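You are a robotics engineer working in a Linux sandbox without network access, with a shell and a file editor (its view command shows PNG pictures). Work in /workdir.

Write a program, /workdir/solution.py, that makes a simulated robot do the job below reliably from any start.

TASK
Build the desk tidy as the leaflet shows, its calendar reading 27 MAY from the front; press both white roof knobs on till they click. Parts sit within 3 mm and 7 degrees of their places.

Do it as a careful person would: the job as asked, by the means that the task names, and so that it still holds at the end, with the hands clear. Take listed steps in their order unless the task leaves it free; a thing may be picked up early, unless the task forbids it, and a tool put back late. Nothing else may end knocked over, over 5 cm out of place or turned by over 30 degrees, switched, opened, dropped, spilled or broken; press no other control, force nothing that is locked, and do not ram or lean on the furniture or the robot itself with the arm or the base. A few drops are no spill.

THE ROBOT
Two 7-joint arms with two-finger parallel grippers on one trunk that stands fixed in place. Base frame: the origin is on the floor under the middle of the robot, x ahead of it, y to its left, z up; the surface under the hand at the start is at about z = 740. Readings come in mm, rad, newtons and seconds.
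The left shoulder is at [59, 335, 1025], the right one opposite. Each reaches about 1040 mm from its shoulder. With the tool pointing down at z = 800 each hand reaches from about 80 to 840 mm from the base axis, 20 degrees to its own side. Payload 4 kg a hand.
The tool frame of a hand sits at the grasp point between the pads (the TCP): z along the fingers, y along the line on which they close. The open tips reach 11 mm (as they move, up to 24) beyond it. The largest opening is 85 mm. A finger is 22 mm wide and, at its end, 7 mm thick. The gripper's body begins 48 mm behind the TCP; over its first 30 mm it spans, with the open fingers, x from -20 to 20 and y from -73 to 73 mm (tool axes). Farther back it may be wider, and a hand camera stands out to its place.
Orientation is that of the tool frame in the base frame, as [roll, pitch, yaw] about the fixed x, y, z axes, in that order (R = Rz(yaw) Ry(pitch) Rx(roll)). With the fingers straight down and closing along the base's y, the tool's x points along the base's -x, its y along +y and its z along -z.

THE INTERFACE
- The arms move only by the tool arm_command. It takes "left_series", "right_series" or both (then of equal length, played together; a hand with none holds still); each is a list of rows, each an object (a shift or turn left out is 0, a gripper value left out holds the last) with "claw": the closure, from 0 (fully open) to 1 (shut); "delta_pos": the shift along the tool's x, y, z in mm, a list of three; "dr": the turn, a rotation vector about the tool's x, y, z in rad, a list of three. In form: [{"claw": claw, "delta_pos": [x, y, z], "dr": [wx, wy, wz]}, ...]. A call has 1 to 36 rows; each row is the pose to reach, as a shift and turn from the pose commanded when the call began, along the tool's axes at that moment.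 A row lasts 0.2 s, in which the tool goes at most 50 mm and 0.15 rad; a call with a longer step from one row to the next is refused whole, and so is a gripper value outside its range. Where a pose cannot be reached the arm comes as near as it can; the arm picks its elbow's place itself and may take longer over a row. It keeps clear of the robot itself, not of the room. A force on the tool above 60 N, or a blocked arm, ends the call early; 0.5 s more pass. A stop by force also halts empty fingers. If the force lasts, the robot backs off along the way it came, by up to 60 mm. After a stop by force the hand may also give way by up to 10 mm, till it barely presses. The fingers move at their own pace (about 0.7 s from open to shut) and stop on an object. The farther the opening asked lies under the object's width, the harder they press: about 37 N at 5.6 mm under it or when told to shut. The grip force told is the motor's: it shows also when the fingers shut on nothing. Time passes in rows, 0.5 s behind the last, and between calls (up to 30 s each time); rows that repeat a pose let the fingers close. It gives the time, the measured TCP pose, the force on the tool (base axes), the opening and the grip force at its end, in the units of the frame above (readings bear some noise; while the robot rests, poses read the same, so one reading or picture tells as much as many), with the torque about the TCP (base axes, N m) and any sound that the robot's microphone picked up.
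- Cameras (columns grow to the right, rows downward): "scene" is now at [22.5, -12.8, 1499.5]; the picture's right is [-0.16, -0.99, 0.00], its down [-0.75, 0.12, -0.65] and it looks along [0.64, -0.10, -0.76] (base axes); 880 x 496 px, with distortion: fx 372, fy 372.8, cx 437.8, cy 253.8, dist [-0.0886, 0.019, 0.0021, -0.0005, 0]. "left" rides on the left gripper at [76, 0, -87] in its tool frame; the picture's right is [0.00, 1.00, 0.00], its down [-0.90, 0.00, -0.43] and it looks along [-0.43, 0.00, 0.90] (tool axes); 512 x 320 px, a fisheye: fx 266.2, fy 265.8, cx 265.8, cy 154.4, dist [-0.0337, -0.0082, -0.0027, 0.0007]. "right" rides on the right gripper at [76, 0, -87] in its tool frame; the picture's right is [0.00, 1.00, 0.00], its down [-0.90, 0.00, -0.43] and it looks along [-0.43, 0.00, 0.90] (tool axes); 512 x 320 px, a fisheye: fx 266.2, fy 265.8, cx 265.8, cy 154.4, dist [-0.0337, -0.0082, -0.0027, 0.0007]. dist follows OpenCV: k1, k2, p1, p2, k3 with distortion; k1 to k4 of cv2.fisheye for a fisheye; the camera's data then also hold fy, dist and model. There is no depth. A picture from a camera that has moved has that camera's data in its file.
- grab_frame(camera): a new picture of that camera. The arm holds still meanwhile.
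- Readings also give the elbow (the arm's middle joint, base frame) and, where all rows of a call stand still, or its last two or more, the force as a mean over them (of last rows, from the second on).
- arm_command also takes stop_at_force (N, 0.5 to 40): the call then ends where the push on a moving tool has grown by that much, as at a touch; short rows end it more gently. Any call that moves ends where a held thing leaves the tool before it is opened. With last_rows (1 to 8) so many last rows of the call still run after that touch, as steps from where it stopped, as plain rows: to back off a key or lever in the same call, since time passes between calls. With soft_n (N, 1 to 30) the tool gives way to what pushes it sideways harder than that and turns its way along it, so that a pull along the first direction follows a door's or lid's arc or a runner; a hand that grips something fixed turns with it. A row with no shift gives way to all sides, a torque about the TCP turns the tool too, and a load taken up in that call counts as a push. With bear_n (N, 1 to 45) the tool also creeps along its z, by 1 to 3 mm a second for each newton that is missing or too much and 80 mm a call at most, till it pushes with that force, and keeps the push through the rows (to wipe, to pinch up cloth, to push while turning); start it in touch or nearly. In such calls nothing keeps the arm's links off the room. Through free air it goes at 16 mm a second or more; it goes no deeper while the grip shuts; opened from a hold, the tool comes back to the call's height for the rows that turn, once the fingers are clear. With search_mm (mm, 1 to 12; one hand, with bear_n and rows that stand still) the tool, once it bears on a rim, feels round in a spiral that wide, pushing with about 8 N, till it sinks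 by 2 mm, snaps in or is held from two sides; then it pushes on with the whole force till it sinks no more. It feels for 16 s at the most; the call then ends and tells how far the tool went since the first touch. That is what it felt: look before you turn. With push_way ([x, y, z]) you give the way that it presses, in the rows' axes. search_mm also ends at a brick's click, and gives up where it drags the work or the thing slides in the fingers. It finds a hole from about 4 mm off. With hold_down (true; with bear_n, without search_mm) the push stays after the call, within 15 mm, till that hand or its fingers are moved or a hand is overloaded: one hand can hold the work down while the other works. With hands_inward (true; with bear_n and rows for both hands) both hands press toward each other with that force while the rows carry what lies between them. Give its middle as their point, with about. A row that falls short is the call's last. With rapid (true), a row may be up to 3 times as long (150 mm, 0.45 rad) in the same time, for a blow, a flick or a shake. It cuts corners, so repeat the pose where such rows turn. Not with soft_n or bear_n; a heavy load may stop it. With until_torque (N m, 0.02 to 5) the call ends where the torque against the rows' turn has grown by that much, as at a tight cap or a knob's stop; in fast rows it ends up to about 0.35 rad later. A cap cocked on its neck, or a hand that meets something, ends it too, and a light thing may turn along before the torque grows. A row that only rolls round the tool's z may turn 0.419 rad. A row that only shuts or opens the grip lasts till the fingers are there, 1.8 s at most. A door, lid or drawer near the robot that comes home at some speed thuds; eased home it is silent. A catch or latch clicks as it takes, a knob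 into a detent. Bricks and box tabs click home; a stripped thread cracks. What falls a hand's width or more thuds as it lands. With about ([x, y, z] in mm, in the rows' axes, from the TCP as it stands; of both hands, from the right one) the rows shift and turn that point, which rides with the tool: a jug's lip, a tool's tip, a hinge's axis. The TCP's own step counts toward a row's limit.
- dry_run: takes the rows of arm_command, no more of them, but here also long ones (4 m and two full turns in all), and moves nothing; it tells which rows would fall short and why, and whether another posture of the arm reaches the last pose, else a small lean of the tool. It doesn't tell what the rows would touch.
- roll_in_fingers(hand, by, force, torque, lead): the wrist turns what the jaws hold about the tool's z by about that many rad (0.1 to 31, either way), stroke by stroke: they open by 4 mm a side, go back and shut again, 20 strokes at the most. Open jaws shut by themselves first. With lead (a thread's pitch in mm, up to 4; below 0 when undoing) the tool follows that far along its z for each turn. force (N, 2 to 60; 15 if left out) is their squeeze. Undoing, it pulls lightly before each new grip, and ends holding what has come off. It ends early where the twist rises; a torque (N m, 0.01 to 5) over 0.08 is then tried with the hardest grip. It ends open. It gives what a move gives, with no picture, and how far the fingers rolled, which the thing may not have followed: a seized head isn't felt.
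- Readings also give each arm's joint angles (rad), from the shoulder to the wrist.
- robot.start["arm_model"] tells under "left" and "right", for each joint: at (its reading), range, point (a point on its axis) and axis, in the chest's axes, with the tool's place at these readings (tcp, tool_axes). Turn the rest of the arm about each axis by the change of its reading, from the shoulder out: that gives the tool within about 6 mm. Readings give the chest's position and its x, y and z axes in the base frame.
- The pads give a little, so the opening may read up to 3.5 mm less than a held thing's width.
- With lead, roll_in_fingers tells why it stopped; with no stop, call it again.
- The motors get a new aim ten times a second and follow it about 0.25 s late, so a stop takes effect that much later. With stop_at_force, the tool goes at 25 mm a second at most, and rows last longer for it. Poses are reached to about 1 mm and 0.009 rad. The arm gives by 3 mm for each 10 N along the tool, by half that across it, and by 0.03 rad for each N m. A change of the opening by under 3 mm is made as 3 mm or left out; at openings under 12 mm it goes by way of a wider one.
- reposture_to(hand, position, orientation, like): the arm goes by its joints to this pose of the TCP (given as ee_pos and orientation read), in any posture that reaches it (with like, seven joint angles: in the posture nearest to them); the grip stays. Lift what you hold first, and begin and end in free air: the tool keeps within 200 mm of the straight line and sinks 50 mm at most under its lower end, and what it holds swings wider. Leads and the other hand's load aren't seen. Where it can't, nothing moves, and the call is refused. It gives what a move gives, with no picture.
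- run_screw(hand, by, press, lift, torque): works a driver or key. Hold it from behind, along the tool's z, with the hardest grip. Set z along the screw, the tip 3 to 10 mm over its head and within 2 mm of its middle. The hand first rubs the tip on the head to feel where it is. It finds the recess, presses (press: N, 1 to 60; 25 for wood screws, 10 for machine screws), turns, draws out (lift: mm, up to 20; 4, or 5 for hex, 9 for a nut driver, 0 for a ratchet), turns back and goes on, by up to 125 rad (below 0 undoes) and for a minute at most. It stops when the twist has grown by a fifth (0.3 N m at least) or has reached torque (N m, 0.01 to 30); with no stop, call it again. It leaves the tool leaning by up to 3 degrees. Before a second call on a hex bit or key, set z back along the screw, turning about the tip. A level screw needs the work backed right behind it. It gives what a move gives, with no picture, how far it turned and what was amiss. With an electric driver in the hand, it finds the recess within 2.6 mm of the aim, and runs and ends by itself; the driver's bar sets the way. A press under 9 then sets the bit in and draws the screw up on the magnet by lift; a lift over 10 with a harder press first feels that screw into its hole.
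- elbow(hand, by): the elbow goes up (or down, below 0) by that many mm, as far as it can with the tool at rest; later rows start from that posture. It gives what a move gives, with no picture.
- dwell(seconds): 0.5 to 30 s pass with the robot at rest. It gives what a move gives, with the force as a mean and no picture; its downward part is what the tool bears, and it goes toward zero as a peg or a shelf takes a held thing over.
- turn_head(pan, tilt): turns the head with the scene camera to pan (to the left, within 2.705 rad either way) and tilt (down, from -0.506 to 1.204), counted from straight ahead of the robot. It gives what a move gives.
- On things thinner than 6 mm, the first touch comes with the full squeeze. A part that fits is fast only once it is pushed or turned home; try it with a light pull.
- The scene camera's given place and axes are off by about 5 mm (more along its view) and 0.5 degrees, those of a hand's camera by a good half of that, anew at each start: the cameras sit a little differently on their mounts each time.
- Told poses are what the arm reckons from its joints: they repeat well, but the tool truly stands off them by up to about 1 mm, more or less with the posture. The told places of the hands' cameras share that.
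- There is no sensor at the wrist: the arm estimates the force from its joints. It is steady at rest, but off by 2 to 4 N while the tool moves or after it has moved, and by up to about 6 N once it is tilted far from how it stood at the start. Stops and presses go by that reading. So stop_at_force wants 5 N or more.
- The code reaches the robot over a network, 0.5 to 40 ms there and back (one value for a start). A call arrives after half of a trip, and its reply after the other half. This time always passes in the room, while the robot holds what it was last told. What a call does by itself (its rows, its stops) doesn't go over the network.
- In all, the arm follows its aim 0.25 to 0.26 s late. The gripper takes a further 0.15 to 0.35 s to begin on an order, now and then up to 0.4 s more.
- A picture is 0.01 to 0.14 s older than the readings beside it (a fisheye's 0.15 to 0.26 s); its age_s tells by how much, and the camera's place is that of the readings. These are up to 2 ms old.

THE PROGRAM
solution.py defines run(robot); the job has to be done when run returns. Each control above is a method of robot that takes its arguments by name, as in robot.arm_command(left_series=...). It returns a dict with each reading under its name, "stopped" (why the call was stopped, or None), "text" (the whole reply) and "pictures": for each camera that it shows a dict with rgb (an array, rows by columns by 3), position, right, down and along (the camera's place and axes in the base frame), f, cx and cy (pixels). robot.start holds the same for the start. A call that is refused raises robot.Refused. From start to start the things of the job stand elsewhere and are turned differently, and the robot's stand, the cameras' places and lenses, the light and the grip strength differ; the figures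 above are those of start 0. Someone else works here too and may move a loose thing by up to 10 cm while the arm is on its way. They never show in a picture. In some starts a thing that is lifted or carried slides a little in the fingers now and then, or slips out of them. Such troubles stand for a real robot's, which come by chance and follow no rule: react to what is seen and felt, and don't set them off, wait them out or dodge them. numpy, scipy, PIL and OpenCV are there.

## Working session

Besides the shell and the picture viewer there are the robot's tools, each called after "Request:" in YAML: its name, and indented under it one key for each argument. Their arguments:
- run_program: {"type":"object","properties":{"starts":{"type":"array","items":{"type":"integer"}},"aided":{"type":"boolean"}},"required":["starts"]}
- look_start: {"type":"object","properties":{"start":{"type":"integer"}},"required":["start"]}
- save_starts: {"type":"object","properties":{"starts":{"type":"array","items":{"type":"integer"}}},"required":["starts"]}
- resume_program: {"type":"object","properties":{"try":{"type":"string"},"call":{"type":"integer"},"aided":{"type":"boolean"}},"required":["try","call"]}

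Start 0 reads:
time_s: 0.0
left_ee_pos: [500.7, 211.0, 1023.9]
left_orientation: [3.142, 0.0, -3.14]
left_contact_force: [0.0, 0.0, 0.0]
left_wrist_torque: [0.0, 0.0, 0.0]
left_grip_width: 85.2
left_grasp_force: 0.0
left_joint angles: [-0.145, 0.443, -0.625, 1.45, 0.262, 1.332, 2.644]
left_elbow: [234.1, 362.0, 1406.0]
right_ee_pos: [485.2, -245.4, 1045.8]
right_orientation: [3.141, 0.002, 3.14]
right_contact_force: [0.0, 0.0, 0.0]
right_wrist_torque: [0.0, 0.0, 0.0]
right_grip_width: 85.2
right_grasp_force: 0.0
right_joint angles: [-0.485, 0.513, -1.1, 1.468, 0.459, 1.436, 2.519]
right_elbow: [234.9, -432.0, 1394.0]
chest position: [0.1, 0.0, 1024.8]
chest axes: [[1.0, 0.0004, 0.0], [-0.0004, 1.0, 0.0], [0.0, 0.0, 1.0]]
head pan, tilt: [-0.162, 0.869]
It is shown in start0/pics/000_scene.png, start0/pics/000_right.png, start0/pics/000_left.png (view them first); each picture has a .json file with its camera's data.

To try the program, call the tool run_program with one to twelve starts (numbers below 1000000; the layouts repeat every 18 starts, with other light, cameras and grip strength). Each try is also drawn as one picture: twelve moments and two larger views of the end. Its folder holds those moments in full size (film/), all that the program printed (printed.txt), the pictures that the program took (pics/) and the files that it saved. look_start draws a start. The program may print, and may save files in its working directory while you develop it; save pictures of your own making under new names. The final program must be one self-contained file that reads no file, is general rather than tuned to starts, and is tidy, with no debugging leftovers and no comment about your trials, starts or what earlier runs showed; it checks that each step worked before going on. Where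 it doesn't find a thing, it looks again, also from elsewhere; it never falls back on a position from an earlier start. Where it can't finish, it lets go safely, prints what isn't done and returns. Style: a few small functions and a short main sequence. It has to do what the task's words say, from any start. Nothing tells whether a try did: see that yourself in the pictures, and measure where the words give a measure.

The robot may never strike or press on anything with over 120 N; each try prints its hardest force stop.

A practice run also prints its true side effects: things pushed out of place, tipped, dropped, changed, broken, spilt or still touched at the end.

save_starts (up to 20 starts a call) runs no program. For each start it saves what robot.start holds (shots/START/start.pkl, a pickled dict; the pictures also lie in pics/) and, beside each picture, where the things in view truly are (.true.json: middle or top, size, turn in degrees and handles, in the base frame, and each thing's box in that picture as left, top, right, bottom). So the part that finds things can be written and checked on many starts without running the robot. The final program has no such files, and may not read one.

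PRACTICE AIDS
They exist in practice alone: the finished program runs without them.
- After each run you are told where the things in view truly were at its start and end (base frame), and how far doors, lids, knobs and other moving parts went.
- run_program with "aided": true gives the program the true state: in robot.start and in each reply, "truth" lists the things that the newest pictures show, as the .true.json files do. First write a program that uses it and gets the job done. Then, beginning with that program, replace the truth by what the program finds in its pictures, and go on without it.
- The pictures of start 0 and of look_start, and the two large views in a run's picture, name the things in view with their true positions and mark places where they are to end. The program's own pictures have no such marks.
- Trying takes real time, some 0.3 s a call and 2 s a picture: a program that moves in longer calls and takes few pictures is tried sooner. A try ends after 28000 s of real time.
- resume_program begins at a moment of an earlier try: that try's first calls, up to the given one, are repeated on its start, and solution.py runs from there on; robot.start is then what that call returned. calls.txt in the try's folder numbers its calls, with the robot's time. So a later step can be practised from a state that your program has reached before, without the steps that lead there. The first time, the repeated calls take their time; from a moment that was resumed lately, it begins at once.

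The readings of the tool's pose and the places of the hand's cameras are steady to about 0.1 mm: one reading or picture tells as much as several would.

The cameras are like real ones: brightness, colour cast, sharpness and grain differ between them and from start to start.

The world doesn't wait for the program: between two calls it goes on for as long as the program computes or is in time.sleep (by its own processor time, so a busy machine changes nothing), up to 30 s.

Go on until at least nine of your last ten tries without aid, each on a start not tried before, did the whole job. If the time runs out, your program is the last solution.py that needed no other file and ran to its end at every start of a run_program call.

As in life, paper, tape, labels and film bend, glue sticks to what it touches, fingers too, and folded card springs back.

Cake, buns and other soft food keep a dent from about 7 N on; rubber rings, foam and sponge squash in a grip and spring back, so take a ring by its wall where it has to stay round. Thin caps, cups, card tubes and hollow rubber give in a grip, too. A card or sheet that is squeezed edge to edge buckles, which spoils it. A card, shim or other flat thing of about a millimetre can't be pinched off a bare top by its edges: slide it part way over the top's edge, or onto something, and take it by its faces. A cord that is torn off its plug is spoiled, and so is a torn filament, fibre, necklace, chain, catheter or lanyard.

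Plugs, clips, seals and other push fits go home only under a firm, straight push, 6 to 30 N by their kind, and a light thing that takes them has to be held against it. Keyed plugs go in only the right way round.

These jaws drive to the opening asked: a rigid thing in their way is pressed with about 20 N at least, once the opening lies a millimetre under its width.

```bash
cd /workdir; ls -laR . | head -50; cat start0/pics/*.json; nproc; free -g; python -V
```

```text
.:
total 16
drwxr-xr-x  4 agent agent 4096 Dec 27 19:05 .
drwxr-xr-x 22 root  root  4096 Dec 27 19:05 ..
drwxr-xr-x  2 agent agent 4096 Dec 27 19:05 pics
drwxr-xr-x  3 agent agent 4096 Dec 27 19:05 start0

./pics:
total 8
drwxr-xr-x 2 agent agent 4096 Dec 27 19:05 .
drwxr-xr-x 4 agent agent 4096 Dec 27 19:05 ..

./start0:
total 12
drwxr-xr-x 3 agent agent 4096 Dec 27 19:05 .
drwxr-xr-x 4 agent agent 4096 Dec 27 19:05 ..
drwxr-xr-x 2 agent agent 4096 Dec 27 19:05 pics

./start0/pics:
total 1128
drwxr-xr-x 2 agent agent   4096 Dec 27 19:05 .
drwxr-xr-x 3 agent agent   4096 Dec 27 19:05 ..
-rw-r--r-- 1 agent agent    271 Jan  1  1970 000_left.json
-rw-r--r-- 1 agent agent 225554 Jan  1  1970 000_left.png
-rw-r--r-- 1 agent agent    271 Jan  1  1970 000_right.json
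-rw-r--r-- 1 agent agent 218157 Jan  1  1970 000_right.png
-rw-r--r-- 1 agent agent    274 Jan  1  1970 000_scene.json
-rw-r--r-- 1 agent agent 682530 Jan  1  1970 000_scene.png
{"position": [424.3, 209.6, 1109.8], "right": [-0.0022, 1.0, 0.0018], "down": [0.9031, 0.0012, 0.4294], "along": [0.4294, 0.0026, -0.9031], "f": 266.2, "cx": 265.8, "cy": 154.4, "fy": 265.8, "dist": [-0.0337, -0.0082, -0.0027, 0.0007], "model": "fisheye", "age_s": 0.218}{"position": [408.3, -245.7, 1132.0], "right": [0.0015, 1.0, 0.0023], "down": [0.9025, -0.0023, 0.4307], "along": [0.4307, 0.0014, -0.9025], "f": 266.2, "cx": 265.8, "cy": 154.4, "fy": 265.8, "dist": [-0.0337, -0.0082, -0.0027, 0.0007], "model": "fisheye", "age_s": 0.19}{"position": [22.5, -12.8, 1499.5], "right": [-0.1612, -0.9869, 0.0], "down": [-0.7537, 0.1231, -0.6456], "along": [0.6372, -0.1041, -0.7636], "f": 372.0, "cx": 437.8, "cy": 253.8, "fy": 372.8, "dist": [-0.0886, 0.019, 0.0021, -0.0005, 0], "model": "radial", "age_s": 0.065}2
               total        used        free      shared  buff/cache   available
Mem:               3           0           3           0           0           3
Swap:              0           0           0
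Python 3.13.15
```

View /workdir/start0/pics/000_scene.png

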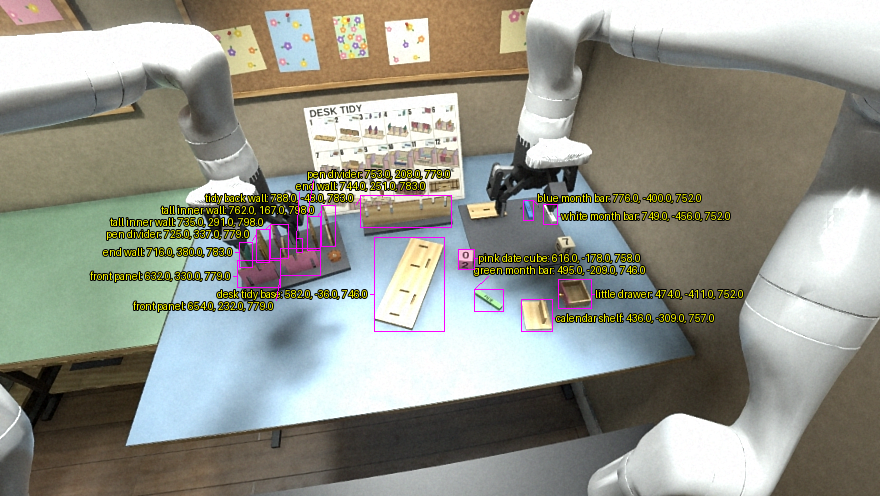

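View /workdir/start0/pics/000_right.png

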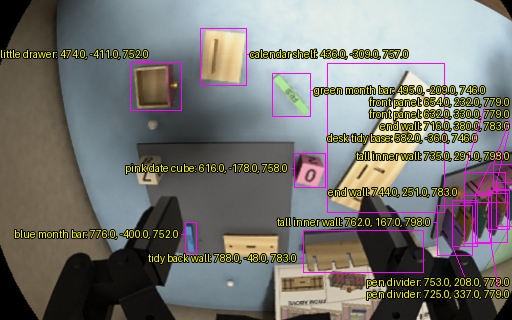

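View /workdir/start0/pics/000_left.png

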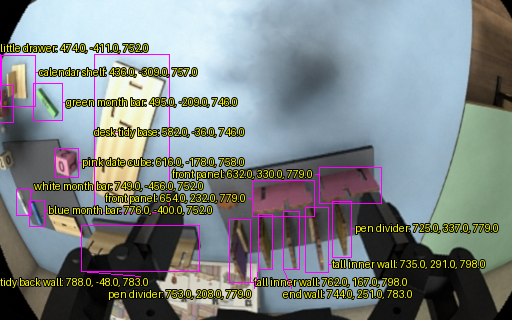

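Request:
save_starts:
  starts: [0,1,2,3,4,5,6,7,8,9,10,11,12,13,14,15,16,17]

```text
shots/0: start.pkl, pics/000_scene.true.json, pics/000_right.true.json, pics/000_left.true.json
shots/1: start.pkl, pics/000_scene.true.json, pics/000_right.true.json, pics/000_left.true.json
shots/2: start.pkl, pics/000_scene.true.json, pics/000_right.true.json, pics/000_left.true.json
shots/3: start.pkl, pics/000_scene.true.json, pics/000_right.true.json, pics/000_left.true.json
shots/4: start.pkl, pics/000_scene.true.json, pics/000_right.true.json, pics/000_left.true.json
shots/5: start.pkl, pics/000_scene.true.json, pics/000_right.true.json, pics/000_left.true.json
shots/6: start.pkl, pics/000_scene.true.json, pics/000_right.true.json, pics/000_left.true.json
shots/7: start.pkl, pics/000_scene.true.json, pics/000_right.true.json, pics/000_left.true.json
shots/8: start.pkl, pics/000_scene.true.json, pics/000_right.true.json, pics/000_left.true.json
shots/9: start.pkl, pics/000_scene.true.json, pics/000_right.true.json, pics/000_left.true.json
shots/10: start.pkl, pics/000_scene.true.json, pics/000_right.true.json, pics/000_left.true.json
shots/11: start.pkl, pics/000_scene.true.json, pics/000_right.true.json, pics/000_left.true.json
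shots/12: start.pkl, pics/000_scene.true.json, pics/000_right.true.json, pics/000_left.true.json
shots/13: start.pkl, pics/000_scene.true.json, pics/000_right.true.json, pics/000_left.true.json
shots/14: start.pkl, pics/000_scene.true.json, pics/000_right.true.json, pics/000_left.true.json
shots/15: start.pkl, pics/000_scene.true.json, pics/000_right.true.json, pics/000_left.true.json
shots/16: start.pkl, pics/000_scene.true.json, pics/000_right.true.json, pics/000_left.true.json
shots/17: start.pkl, pics/000_scene.true.json, pics/000_right.true.json, pics/000_left.true.json
```

Request:
look_start:
  start: 1

```text
time_s: 0.0
left_ee_pos: [511.9, 184.1, 1008.1]
left_orientation: [3.14, 0.0, -3.138]
left_contact_force: [0.0, 0.0, 0.0]
left_wrist_torque: [0.0, 0.0, 0.0]
left_grip_width: 85.2
left_grasp_force: 0.0
left_joint angles: [-0.192, 0.562, -0.848, 1.415, 0.422, 1.351, 2.468]
left_elbow: [274.9, 379.1, 1383.2]
right_ee_pos: [478.4, -258.3, 1076.9]
right_orientation: [-3.14, 0.002, 3.141]
right_contact_force: [0.0, 0.0, 0.0]
right_wrist_torque: [0.0, 0.0, 0.0]
right_grip_width: 85.2
right_grasp_force: 0.1
right_joint angles: [-0.579, 0.543, -1.274, 1.414, 0.52, 1.555, 2.485]
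right_elbow: [232.9, -454.2, 1388.0]
chest position: [0.1, -0.0, 1024.8]
chest axes: [[1.0, 0.0004, 0.0], [-0.0004, 1.0, 0.0], [0.0, 0.0, 1.0]]
head pan, tilt: [-0.103, 0.935]
pictures: runs/002_start1/pics/000_scene.png, runs/002_start1/pics/000_right.png, runs/002_start1/pics/000_left.png
```

```bash
cd /workdir; ls -R shots/0 runs; cat shots/0/pics/000_scene.true.json; echo; python -c "
import pickle
s=pickle.load(open('shots/0/start.pkl','rb'))
for k,v in s.items():
    if k!='pictures': print(k,v)
for k,v in s['pictures'].items(): print(k,{a:(b if a!='rgb' else b.shape) for a,b in v.items()})
"
```

```text
runs:
002_start1

runs/002_start1:
pics

runs/002_start1/pics:
000_left.json
000_left.png
000_right.json
000_right.png
000_scene.json
000_scene.png

shots/0:
pics
start.pkl

shots/0/pics:
000_left.json
000_left.png
000_left.true.json
000_right.json
000_right.png
000_right.true.json
000_scene.json
000_scene.png
000_scene.true.json
{"time_s": 0.0, "things": [{"name": "desk tidy base", "centre": [582.0, -36.0, 746.0], "size": [260.0, 92.0, 13.0], "yaw": 154.0, "tilt": 0, "foot_top_z": [740.0, 753.0], "box": [374, 237, 444, 331]}, {"name": "tidy back wall", "centre": [788.0, -48.0, 783.0], "size": [247.0, 6.0, 78.0], "yaw": -88.0, "tilt": 0, "foot_top_z": [744.0, 822.0], "box": [360, 195, 451, 227]}, {"name": "tall inner wall", "centre": [735.0, 291.0, 798.0], "size": [12.0, 76.0, 108.0], "yaw": -78.0, "tilt": 0, "foot_top_z": [744.0, 852.0], "box": [270, 224, 288, 258]}, {"name": "tall inner wall", "centre": [762.0, 167.0, 798.0], "size": [12.0, 76.0, 108.0], "yaw": -78.0, "tilt": 0, "foot_top_z": [744.0, 852.0], "box": [321, 205, 335, 246]}, {"name": "end wall", "centre": [716.0, 380.0, 783.0], "size": [6.0, 76.0, 78.0], "yaw": -78.0, "tilt": 0, "foot_top_z": [744.0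, 822.0], "box": [239, 242, 252, 267]}, {"name": "end wall", "centre": [744.0, 251.0, 783.0], "size": [6.0, 76.0, 78.0], "yaw": -78.0, "tilt": 0, "foot_top_z": [744.0, 822.0], "box": [296, 238, 302, 252]}, {"name": "front panel", "centre": [632.0, 330.0, 779.0], "size": [86.0, 6.0, 70.0], "yaw": 102.0, "tilt": 0, "foot_top_z": [744.0, 814.0], "box": [237, 260, 280, 287]}, {"name": "front panel", "centre": [654.0, 232.0, 779.0], "size": [86.0, 6.0, 70.0], "yaw": -78.0, "tilt": 0, "foot_top_z": [744.0, 814.0], "box": [280, 248, 320, 275]}, {"name": "pen divider", "centre": [753.0, 208.0, 779.0], "size": [6.0, 76.0, 70.0], "yaw": -78.0, "tilt": 0, "foot_top_z": [744.0, 814.0], "box": [307, 216, 320, 250]}, {"name": "pen divider", "centre": [725.0, 337.0, 779.0], "size": [6.0, 76.0, 70.0], "yaw": -78.0, "tilt": 0, "foot_top_z": [744.0, 814.0], "box": [256, 229, 269, 262]}, {"name": "little drawer", "centre": [474.0, -411.0, 752.0], "size": [63.0, 68.0, 24.0], "yaw": 178.0, "tilt": 0, "foot_top_z": [740.0, 764.0], "box": [558, 279, 591, 308]}, {"name": "calendar shelf", "centre": [436.0, -309.0, 757.0], "size": [74.0, 59.0, 34.0], "yaw": 172.0, "tilt": 0, "foot_top_z": [740.0, 774.0], "box": [521, 299, 552, 331]}, {"name": "green month bar", "centre": [495.0, -209.0, 746.0], "size": [72.0, 12.0, 12.0], "yaw": -139.0, "tilt": 0, "foot_top_z": [740.0, 752.0], "box": [474, 289, 503, 311]}, {"name": "blue month bar", "centre": [776.0, -400.0, 752.0], "size": [72.0, 12.0, 12.0], "yaw": -6.0, "tilt": 0, "foot_top_z": [746.0, 758.0], "box": [523, 200, 533, 220]}, {"name": "white month bar", "centre": [749.0, -456.0, 752.0], "size": [72.0, 12.0, 12.0], "yaw": -179.0, "tilt": 0, "foot_top_z": [746.0, 758.0], "box": [543, 204, 557, 224]}, {"name": "pink date cube", "centre": [616.0, -178.0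, 758.0], "size": [36.0, 36.0, 36.0], "yaw": -104.0, "tilt": 0, "foot_top_z": [740.0, 776.0], "box": [458, 249, 474, 269]}]}
stopped None
text time_s: 0.0
left_ee_pos: [500.7, 211.0, 1023.9]
left_orientation: [3.142, 0.0, -3.14]
left_contact_force: [0.0, 0.0, 0.0]
left_wrist_torque: [0.0, 0.0, 0.0]
left_grip_width: 85.2
left_grasp_force: 0.0
left_joint angles: [-0.145, 0.443, -0.625, 1.45, 0.262, 1.332, 2.644]
left_elbow: [234.1, 362.0, 1406.0]
right_ee_pos: [485.2, -245.4, 1045.8]
right_orientation: [3.141, 0.002, 3.14]
right_contact_force: [0.0, 0.0, 0.0]
right_wrist_torque: [0.0, 0.0, 0.0]
right_grip_width: 85.2
right_grasp_force: 0.0
right_joint angles: [-0.485, 0.513, -1.1, 1.468, 0.459, 1.436, 2.519]
right_elbow: [234.9, -432.0, 1394.0]
chest position: [0.1, 0.0, 1024.8]
chest axes: [[1.0, 0.0004, 0.0], [-0.0004, 1.0, 0.0], [0.0, 0.0, 1.0]]
head pan, tilt: [-0.162, 0.869]
time_s 0.0
left_ee_pos [500.7, 211.0, 1023.9]
left_orientation [3.142, 0.0, -3.14]
left_contact_force [0.0, 0.0, 0.0]
left_wrist_torque [0.0, 0.0, 0.0]
left_grip_width 85.2
left_grasp_force 0.0
left_joint angles [-0.145, 0.443, -0.625, 1.45, 0.262, 1.332, 2.644]
left_elbow [234.1, 362.0, 1406.0]
right_ee_pos [485.2, -245.4, 1045.8]
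right_orientation [3.141, 0.002, 3.14]
right_contact_force [0.0, 0.0, 0.0]
right_wrist_torque [0.0, 0.0, 0.0]
right_grip_width 85.2
right_grasp_force 0.0
right_joint angles [-0.485, 0.513, -1.1, 1.468, 0.459, 1.436, 2.519]
right_elbow [234.9, -432.0, 1394.0]
chest position [0.1, 0.0, 1024.8]
chest axes [[1.0, 0.0004, 0.0], [-0.0004, 1.0, 0.0], [0.0, 0.0, 1.0]]
head pan, tilt [-0.162, 0.869]
arm_model {'left': {'at': [-0.14504, 0.44419, -0.62518, 1.44985, 0.26232, 1.33081, 2.644], 'range': [[-3.05433, 3.05433], [-2.19911, 2.19911], [-3.05433, 3.05433], [0.03491, 2.53073], [-3.05433, 3.05433], [-2.04204, 2.04204], [-3.05433, 3.05433]], 'point': [[60.0, 330.0, -128.4], [59.2, 335.3, 0.0], [147.8, 354.7, 190.0], [234.6, 362.2, 381.5], [410.1, 260.2, 333.8], [500.6, 211.1, 308.7], [500.6, 210.9, 141.2]], 'axis': [[0.0, 0.0, -1.0], [-0.1445, 0.9895, 0.0], [0.4252, 0.0621, 0.903], [0.4057, 0.8787, -0.2515], [0.8545, -0.4623, -0.2369], [0.4759, 0.8795, 0.0004], [0.0008, 0.0, -1.0]], 'slides': [False, False, False, False, False, False, False], 'tcp': [500.7, 210.9, -0.8], 'tool_axes': [[-1.0, -0.0016, -0.0008], [-0.0016, 1.0, 0.0], [0.0008, 0.0, -1.0]]}, 'right': {'at': [-0.4859, 0.51382, -1.09991, 1.46765, 0.45885, 1.43676, 2.51868], 'range': [[-3.05433, 3.05433], [-2.19911, 2.19911], [-3.05433, 3.05433], [0.03491, 2.53073], [-3.05433, 3.05433], [-2.04204, 2.04204], [-3.05433, 3.05433]], 'point': [[60.0, -330.0, -128.4], [57.5, -334.8, 0.0], [146.0, -388.7, 183.2], [234.4, -432.1, 369.2], [399.4, -307.0, 344.5], [484.7, -245.8, 330.5], [484.9, -245.6, 163.0]], 'axis': [[0.0, 0.0, 1.0], [0.4669, 0.8843, 0.0], [-0.4347, 0.2295, -0.8709], [-0.4745, 0.7635, 0.4381], [-0.8061, -0.5768, 0.1322], [-0.582, 0.8132, -0.001], [-0.0019, -0.0001, 1.0]], 'slides': [False, False, False, False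, False, False, False], 'tcp': [485.1, -245.6, 21.0], 'tool_axes': [[-1.0, 0.0017, -0.0019], [0.0017, 1.0, 0.0001], [0.0019, 0.0001, -1.0]]}}
scene {'position': array([  22.5,  -12.8, 1499.5]), 'right': array([-0.1612, -0.9869,  0.    ]), 'down': array([-0.7537,  0.1231, -0.6456]), 'along': array([ 0.6372, -0.1041, -0.7636]), 'f': 372.0, 'cx': 437.8, 'cy': 253.8, 'fy': 372.8, 'dist': array([-0.0886,  0.019 ,  0.0021, -0.0005,  0.    ]), 'model': 'radial', 'age_s': 0.065, 'rgb': (496, 880, 3)}
right {'position': array([ 408.3, -245.7, 1132. ]), 'right': array([0.0015, 1.    , 0.0023]), 'down': array([ 0.9025, -0.0023,  0.4307]), 'along': array([ 0.4307,  0.0014, -0.9025]), 'f': 266.2, 'cx': 265.8, 'cy': 154.4, 'fy': 265.8, 'dist': array([-0.0337, -0.0082, -0.0027,  0.0007]), 'model': 'fisheye', 'age_s': 0.19, 'rgb': (320, 512, 3)}
left {'position': array([ 424.3,  209.6, 1109.8]), 'right': array([-0.0022,  1.    ,  0.0018]), 'down': array([0.9031, 0.0012, 0.4294]), 'along': array([ 0.4294,  0.0026, -0.9031]), 'f': 266.2, 'cx': 265.8, 'cy': 154.4, 'fy': 265.8, 'dist': array([-0.0337, -0.0082, -0.0027,  0.0007]), 'model': 'fisheye', 'age_s': 0.218, 'rgb': (320, 512, 3)}
```

View /workdir/runs/002_start1/pics/000_scene.png

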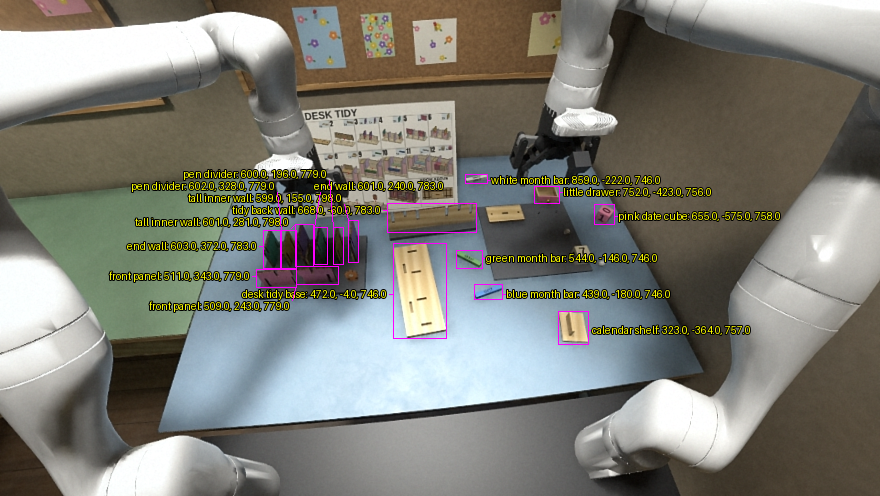

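```bash
cd /workdir; python -c "
import json,glob,collections
names=collections.Counter()
for s in range(18):
    print('---',s)
    seen={}
    for c in ['scene','left','right']:
        for t in json.load(open(f'shots/{s}/pics/000_{c}.true.json'))['things']:
            seen[(t['name'],tuple(t['centre']))]=t
    for k,t in sorted(seen.items()):
        names[t['name']]+=1
        if s<4: print(t['name'],t['centre'],t['size'],t['yaw'],t['tilt'],t['foot_top_z'],{a:b for a,b in t.items() if a not in ('name','centre','size','yaw','tilt','foot_top_z','box')})
print(names)
"
python -c "
import cv2,numpy as np
ims=[cv2.imread(f'/workdir/shots/{s}/pics/000_scene.png') for s in range(18)]
for k in range(3):
    cv2.imwrite(f'/tmp/m{k}.png',np.vstack([np.hstack(ims[k*6+2*i:k*6+2*i+2]) for i in range(3)]))
"
```

```text
--- 0
blue month bar [776.0, -400.0, 752.0] [72.0, 12.0, 12.0] -6.0 0 [746.0, 758.0] {}
calendar shelf [436.0, -309.0, 757.0] [74.0, 59.0, 34.0] 172.0 0 [740.0, 774.0] {}
desk tidy base [582.0, -36.0, 746.0] [260.0, 92.0, 13.0] 154.0 0 [740.0, 753.0] {}
end wall [716.0, 380.0, 783.0] [6.0, 76.0, 78.0] -78.0 0 [744.0, 822.0] {}
end wall [744.0, 251.0, 783.0] [6.0, 76.0, 78.0] -78.0 0 [744.0, 822.0] {}
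front panel [632.0, 330.0, 779.0] [86.0, 6.0, 70.0] 102.0 0 [744.0, 814.0] {}
front panel [654.0, 232.0, 779.0] [86.0, 6.0, 70.0] -78.0 0 [744.0, 814.0] {}
green month bar [495.0, -209.0, 746.0] [72.0, 12.0, 12.0] -139.0 0 [740.0, 752.0] {}
little drawer [474.0, -411.0, 752.0] [63.0, 68.0, 24.0] 178.0 0 [740.0, 764.0] {}
pen divider [725.0, 337.0, 779.0] [6.0, 76.0, 70.0] -78.0 0 [744.0, 814.0] {}
pen divider [753.0, 208.0, 779.0] [6.0, 76.0, 70.0] -78.0 0 [744.0, 814.0] {}
pink date cube [616.0, -178.0, 758.0] [36.0, 36.0, 36.0] -104.0 0 [740.0, 776.0] {}
tall inner wall [735.0, 291.0, 798.0] [12.0, 76.0, 108.0] -78.0 0 [744.0, 852.0] {}
tall inner wall [762.0, 167.0, 798.0] [12.0, 76.0, 108.0] -78.0 0 [744.0, 852.0] {}
tidy back wall [788.0, -48.0, 783.0] [247.0, 6.0, 78.0] -88.0 0 [744.0, 822.0] {}
white month bar [749.0, -456.0, 752.0] [72.0, 12.0, 12.0] -179.0 0 [746.0, 758.0] {}
--- 1
blue month bar [439.0, -180.0, 746.0] [72.0, 12.0, 12.0] -75.0 0 [740.0, 752.0] {}
calendar shelf [323.0, -364.0, 757.0] [74.0, 59.0, 34.0] -10.0 0 [740.0, 774.0] {}
desk tidy base [472.0, -4.0, 746.0] [260.0, 92.0, 13.0] 5.0 0 [740.0, 753.0] {}
end wall [601.0, 240.0, 783.0] [6.0, 76.0, 78.0] -91.0 0 [744.0, 822.0] {}
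end wall [603.0, 372.0, 783.0] [6.0, 76.0, 78.0] -91.0 0 [744.0, 822.0] {}
front panel [509.0, 243.0, 779.0] [86.0, 6.0, 70.0] -91.0 0 [744.0, 814.0] {}
front panel [511.0, 343.0, 779.0] [86.0, 6.0, 70.0] 89.0 0 [744.0, 814.0] {}
green month bar [544.0, -146.0, 746.0] [72.0, 12.0, 12.0] 51.0 0 [740.0, 752.0] {}
little drawer [752.0, -423.0, 756.0] [63.0, 68.0, 24.0] -97.0 6 [740.0, 773.0] {}
pen divider [600.0, 196.0, 779.0] [6.0, 76.0, 70.0] -91.0 0 [744.0, 814.0] {}
pen divider [602.0, 328.0, 779.0] [6.0, 76.0, 70.0] -91.0 0 [744.0, 814.0] {}
pink date cube [655.0, -575.0, 758.0] [36.0, 36.0, 36.0] -48.0 0 [740.0, 776.0] {}
tall inner wall [599.0, 155.0, 798.0] [12.0, 76.0, 108.0] -91.0 0 [744.0, 852.0] {}
tall inner wall [601.0, 281.0, 798.0] [12.0, 76.0, 108.0] -91.0 0 [744.0, 852.0] {}
tidy back wall [668.0, -60.0, 783.0] [247.0, 6.0, 78.0] -87.0 0 [744.0, 822.0] {}
white month bar [859.0, -222.0, 746.0] [72.0, 12.0, 12.0] 101.0 0 [740.0, 752.0] {}
--- 2
blue month bar [458.0, 51.0, 746.0] [72.0, 12.0, 12.0] -124.0 0 [740.0, 752.0] {}
calendar shelf [475.0, -279.0, 757.0] [74.0, 59.0, 34.0] 91.0 0 [740.0, 774.0] {}
desk tidy base [695.0, -43.0, 746.0] [260.0, 92.0, 13.0] -89.0 0 [740.0, 753.0] {}
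end wall [681.0, 242.0, 783.0] [6.0, 76.0, 78.0] -93.0 0 [744.0, 822.0] {}
end wall [686.0, 374.0, 783.0] [6.0, 76.0, 78.0] -93.0 0 [744.0, 822.0] {}
front panel [589.0, 248.0, 779.0] [86.0, 6.0, 70.0] -93.0 0 [744.0, 814.0] {}
front panel [593.0, 348.0, 779.0] [86.0, 6.0, 70.0] 87.0 0 [744.0, 814.0] {}
green month bar [817.0, -557.0, 746.0] [72.0, 12.0, 12.0] 126.0 0 [740.0, 752.0] {}
little drawer [514.0, -97.0, 752.0] [63.0, 68.0, 24.0] -12.0 0 [740.0, 764.0] {}
pen divider [679.0, 199.0, 779.0] [6.0, 76.0, 70.0] -93.0 0 [744.0, 814.0] {}
pen divider [685.0, 330.0, 779.0] [6.0, 76.0, 70.0] -93.0 0 [744.0, 814.0] {}
pink date cube [667.0, -332.0, 764.0] [36.0, 36.0, 36.0] -174.0 0 [746.0, 782.0] {}
tall inner wall [677.0, 157.0, 798.0] [12.0, 76.0, 108.0] -93.0 0 [744.0, 852.0] {}
tall inner wall [682.0, 284.0, 798.0] [12.0, 76.0, 108.0] -93.0 0 [744.0, 852.0] {}
tidy back wall [790.0, 13.0, 783.0] [247.0, 6.0, 78.0] -91.0 0 [744.0, 822.0] {}
white month bar [518.0, -518.0, 746.0] [72.0, 12.0, 12.0] -154.0 0 [740.0, 752.0] {}
--- 3
blue month bar [429.0, 63.0, 746.0] [72.0, 12.0, 12.0] -2.0 0 [740.0, 752.0] {}
calendar shelf [412.0, -374.0, 757.0] [74.0, 59.0, 34.0] 108.0 0 [740.0, 774.0] {}
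desk tidy base [602.0, 74.0, 746.0] [260.0, 92.0, 13.0] -90.0 0 [740.0, 753.0] {}
end wall [552.0, 503.0, 783.0] [6.0, 76.0, 78.0] -81.0 0 [744.0, 822.0] {}
end wall [574.0, 372.0, 783.0] [6.0, 76.0, 78.0] -81.0 0 [744.0, 822.0] {}
front panel [466.0, 457.0, 779.0] [86.0, 6.0, 70.0] 99.0 0 [744.0, 814.0] {}
front panel [483.0, 359.0, 779.0] [86.0, 6.0, 70.0] -81.0 0 [744.0, 814.0] {}
green month bar [557.0, -419.0, 746.0] [72.0, 12.0, 12.0] -64.0 0 [740.0, 752.0] {}
little drawer [671.0, -153.0, 758.0] [63.0, 68.0, 24.0] 175.0 0 [746.0, 770.0] {}
pen divider [559.0, 459.0, 779.0] [6.0, 76.0, 70.0] -81.0 0 [744.0, 814.0] {}
pen divider [581.0, 329.0, 779.0] [6.0, 76.0, 70.0] -81.0 0 [744.0, 814.0] {}
pink date cube [622.0, -324.0, 764.0] [36.0, 36.0, 36.0] 151.0 0 [746.0, 782.0] {}
tall inner wall [567.0, 413.0, 798.0] [12.0, 76.0, 108.0] -81.0 0 [744.0, 852.0] {}
tall inner wall [587.0, 288.0, 798.0] [12.0, 76.0, 108.0] -81.0 0 [744.0, 852.0] {}
tidy back wall [716.0, 79.0, 783.0] [247.0, 6.0, 78.0] -95.0 0 [744.0, 822.0] {}
white month bar [328.0, -174.0, 746.0] [72.0, 12.0, 12.0] 72.0 0 [740.0, 752.0] {}
--- 4
--- 5
--- 6
--- 7
--- 8
--- 9
--- 10
--- 11
--- 12
--- 13
--- 14
--- 15
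--- 16
--- 17
Counter({'end wall': 36, 'front panel': 36, 'pen divider': 36, 'tall inner wall': 36, 'blue month bar': 18, 'calendar shelf': 18, 'desk tidy base': 18, 'green month bar': 18, 'little drawer': 18, 'pink date cube': 18, 'tidy back wall': 18, 'white month bar': 18})
```

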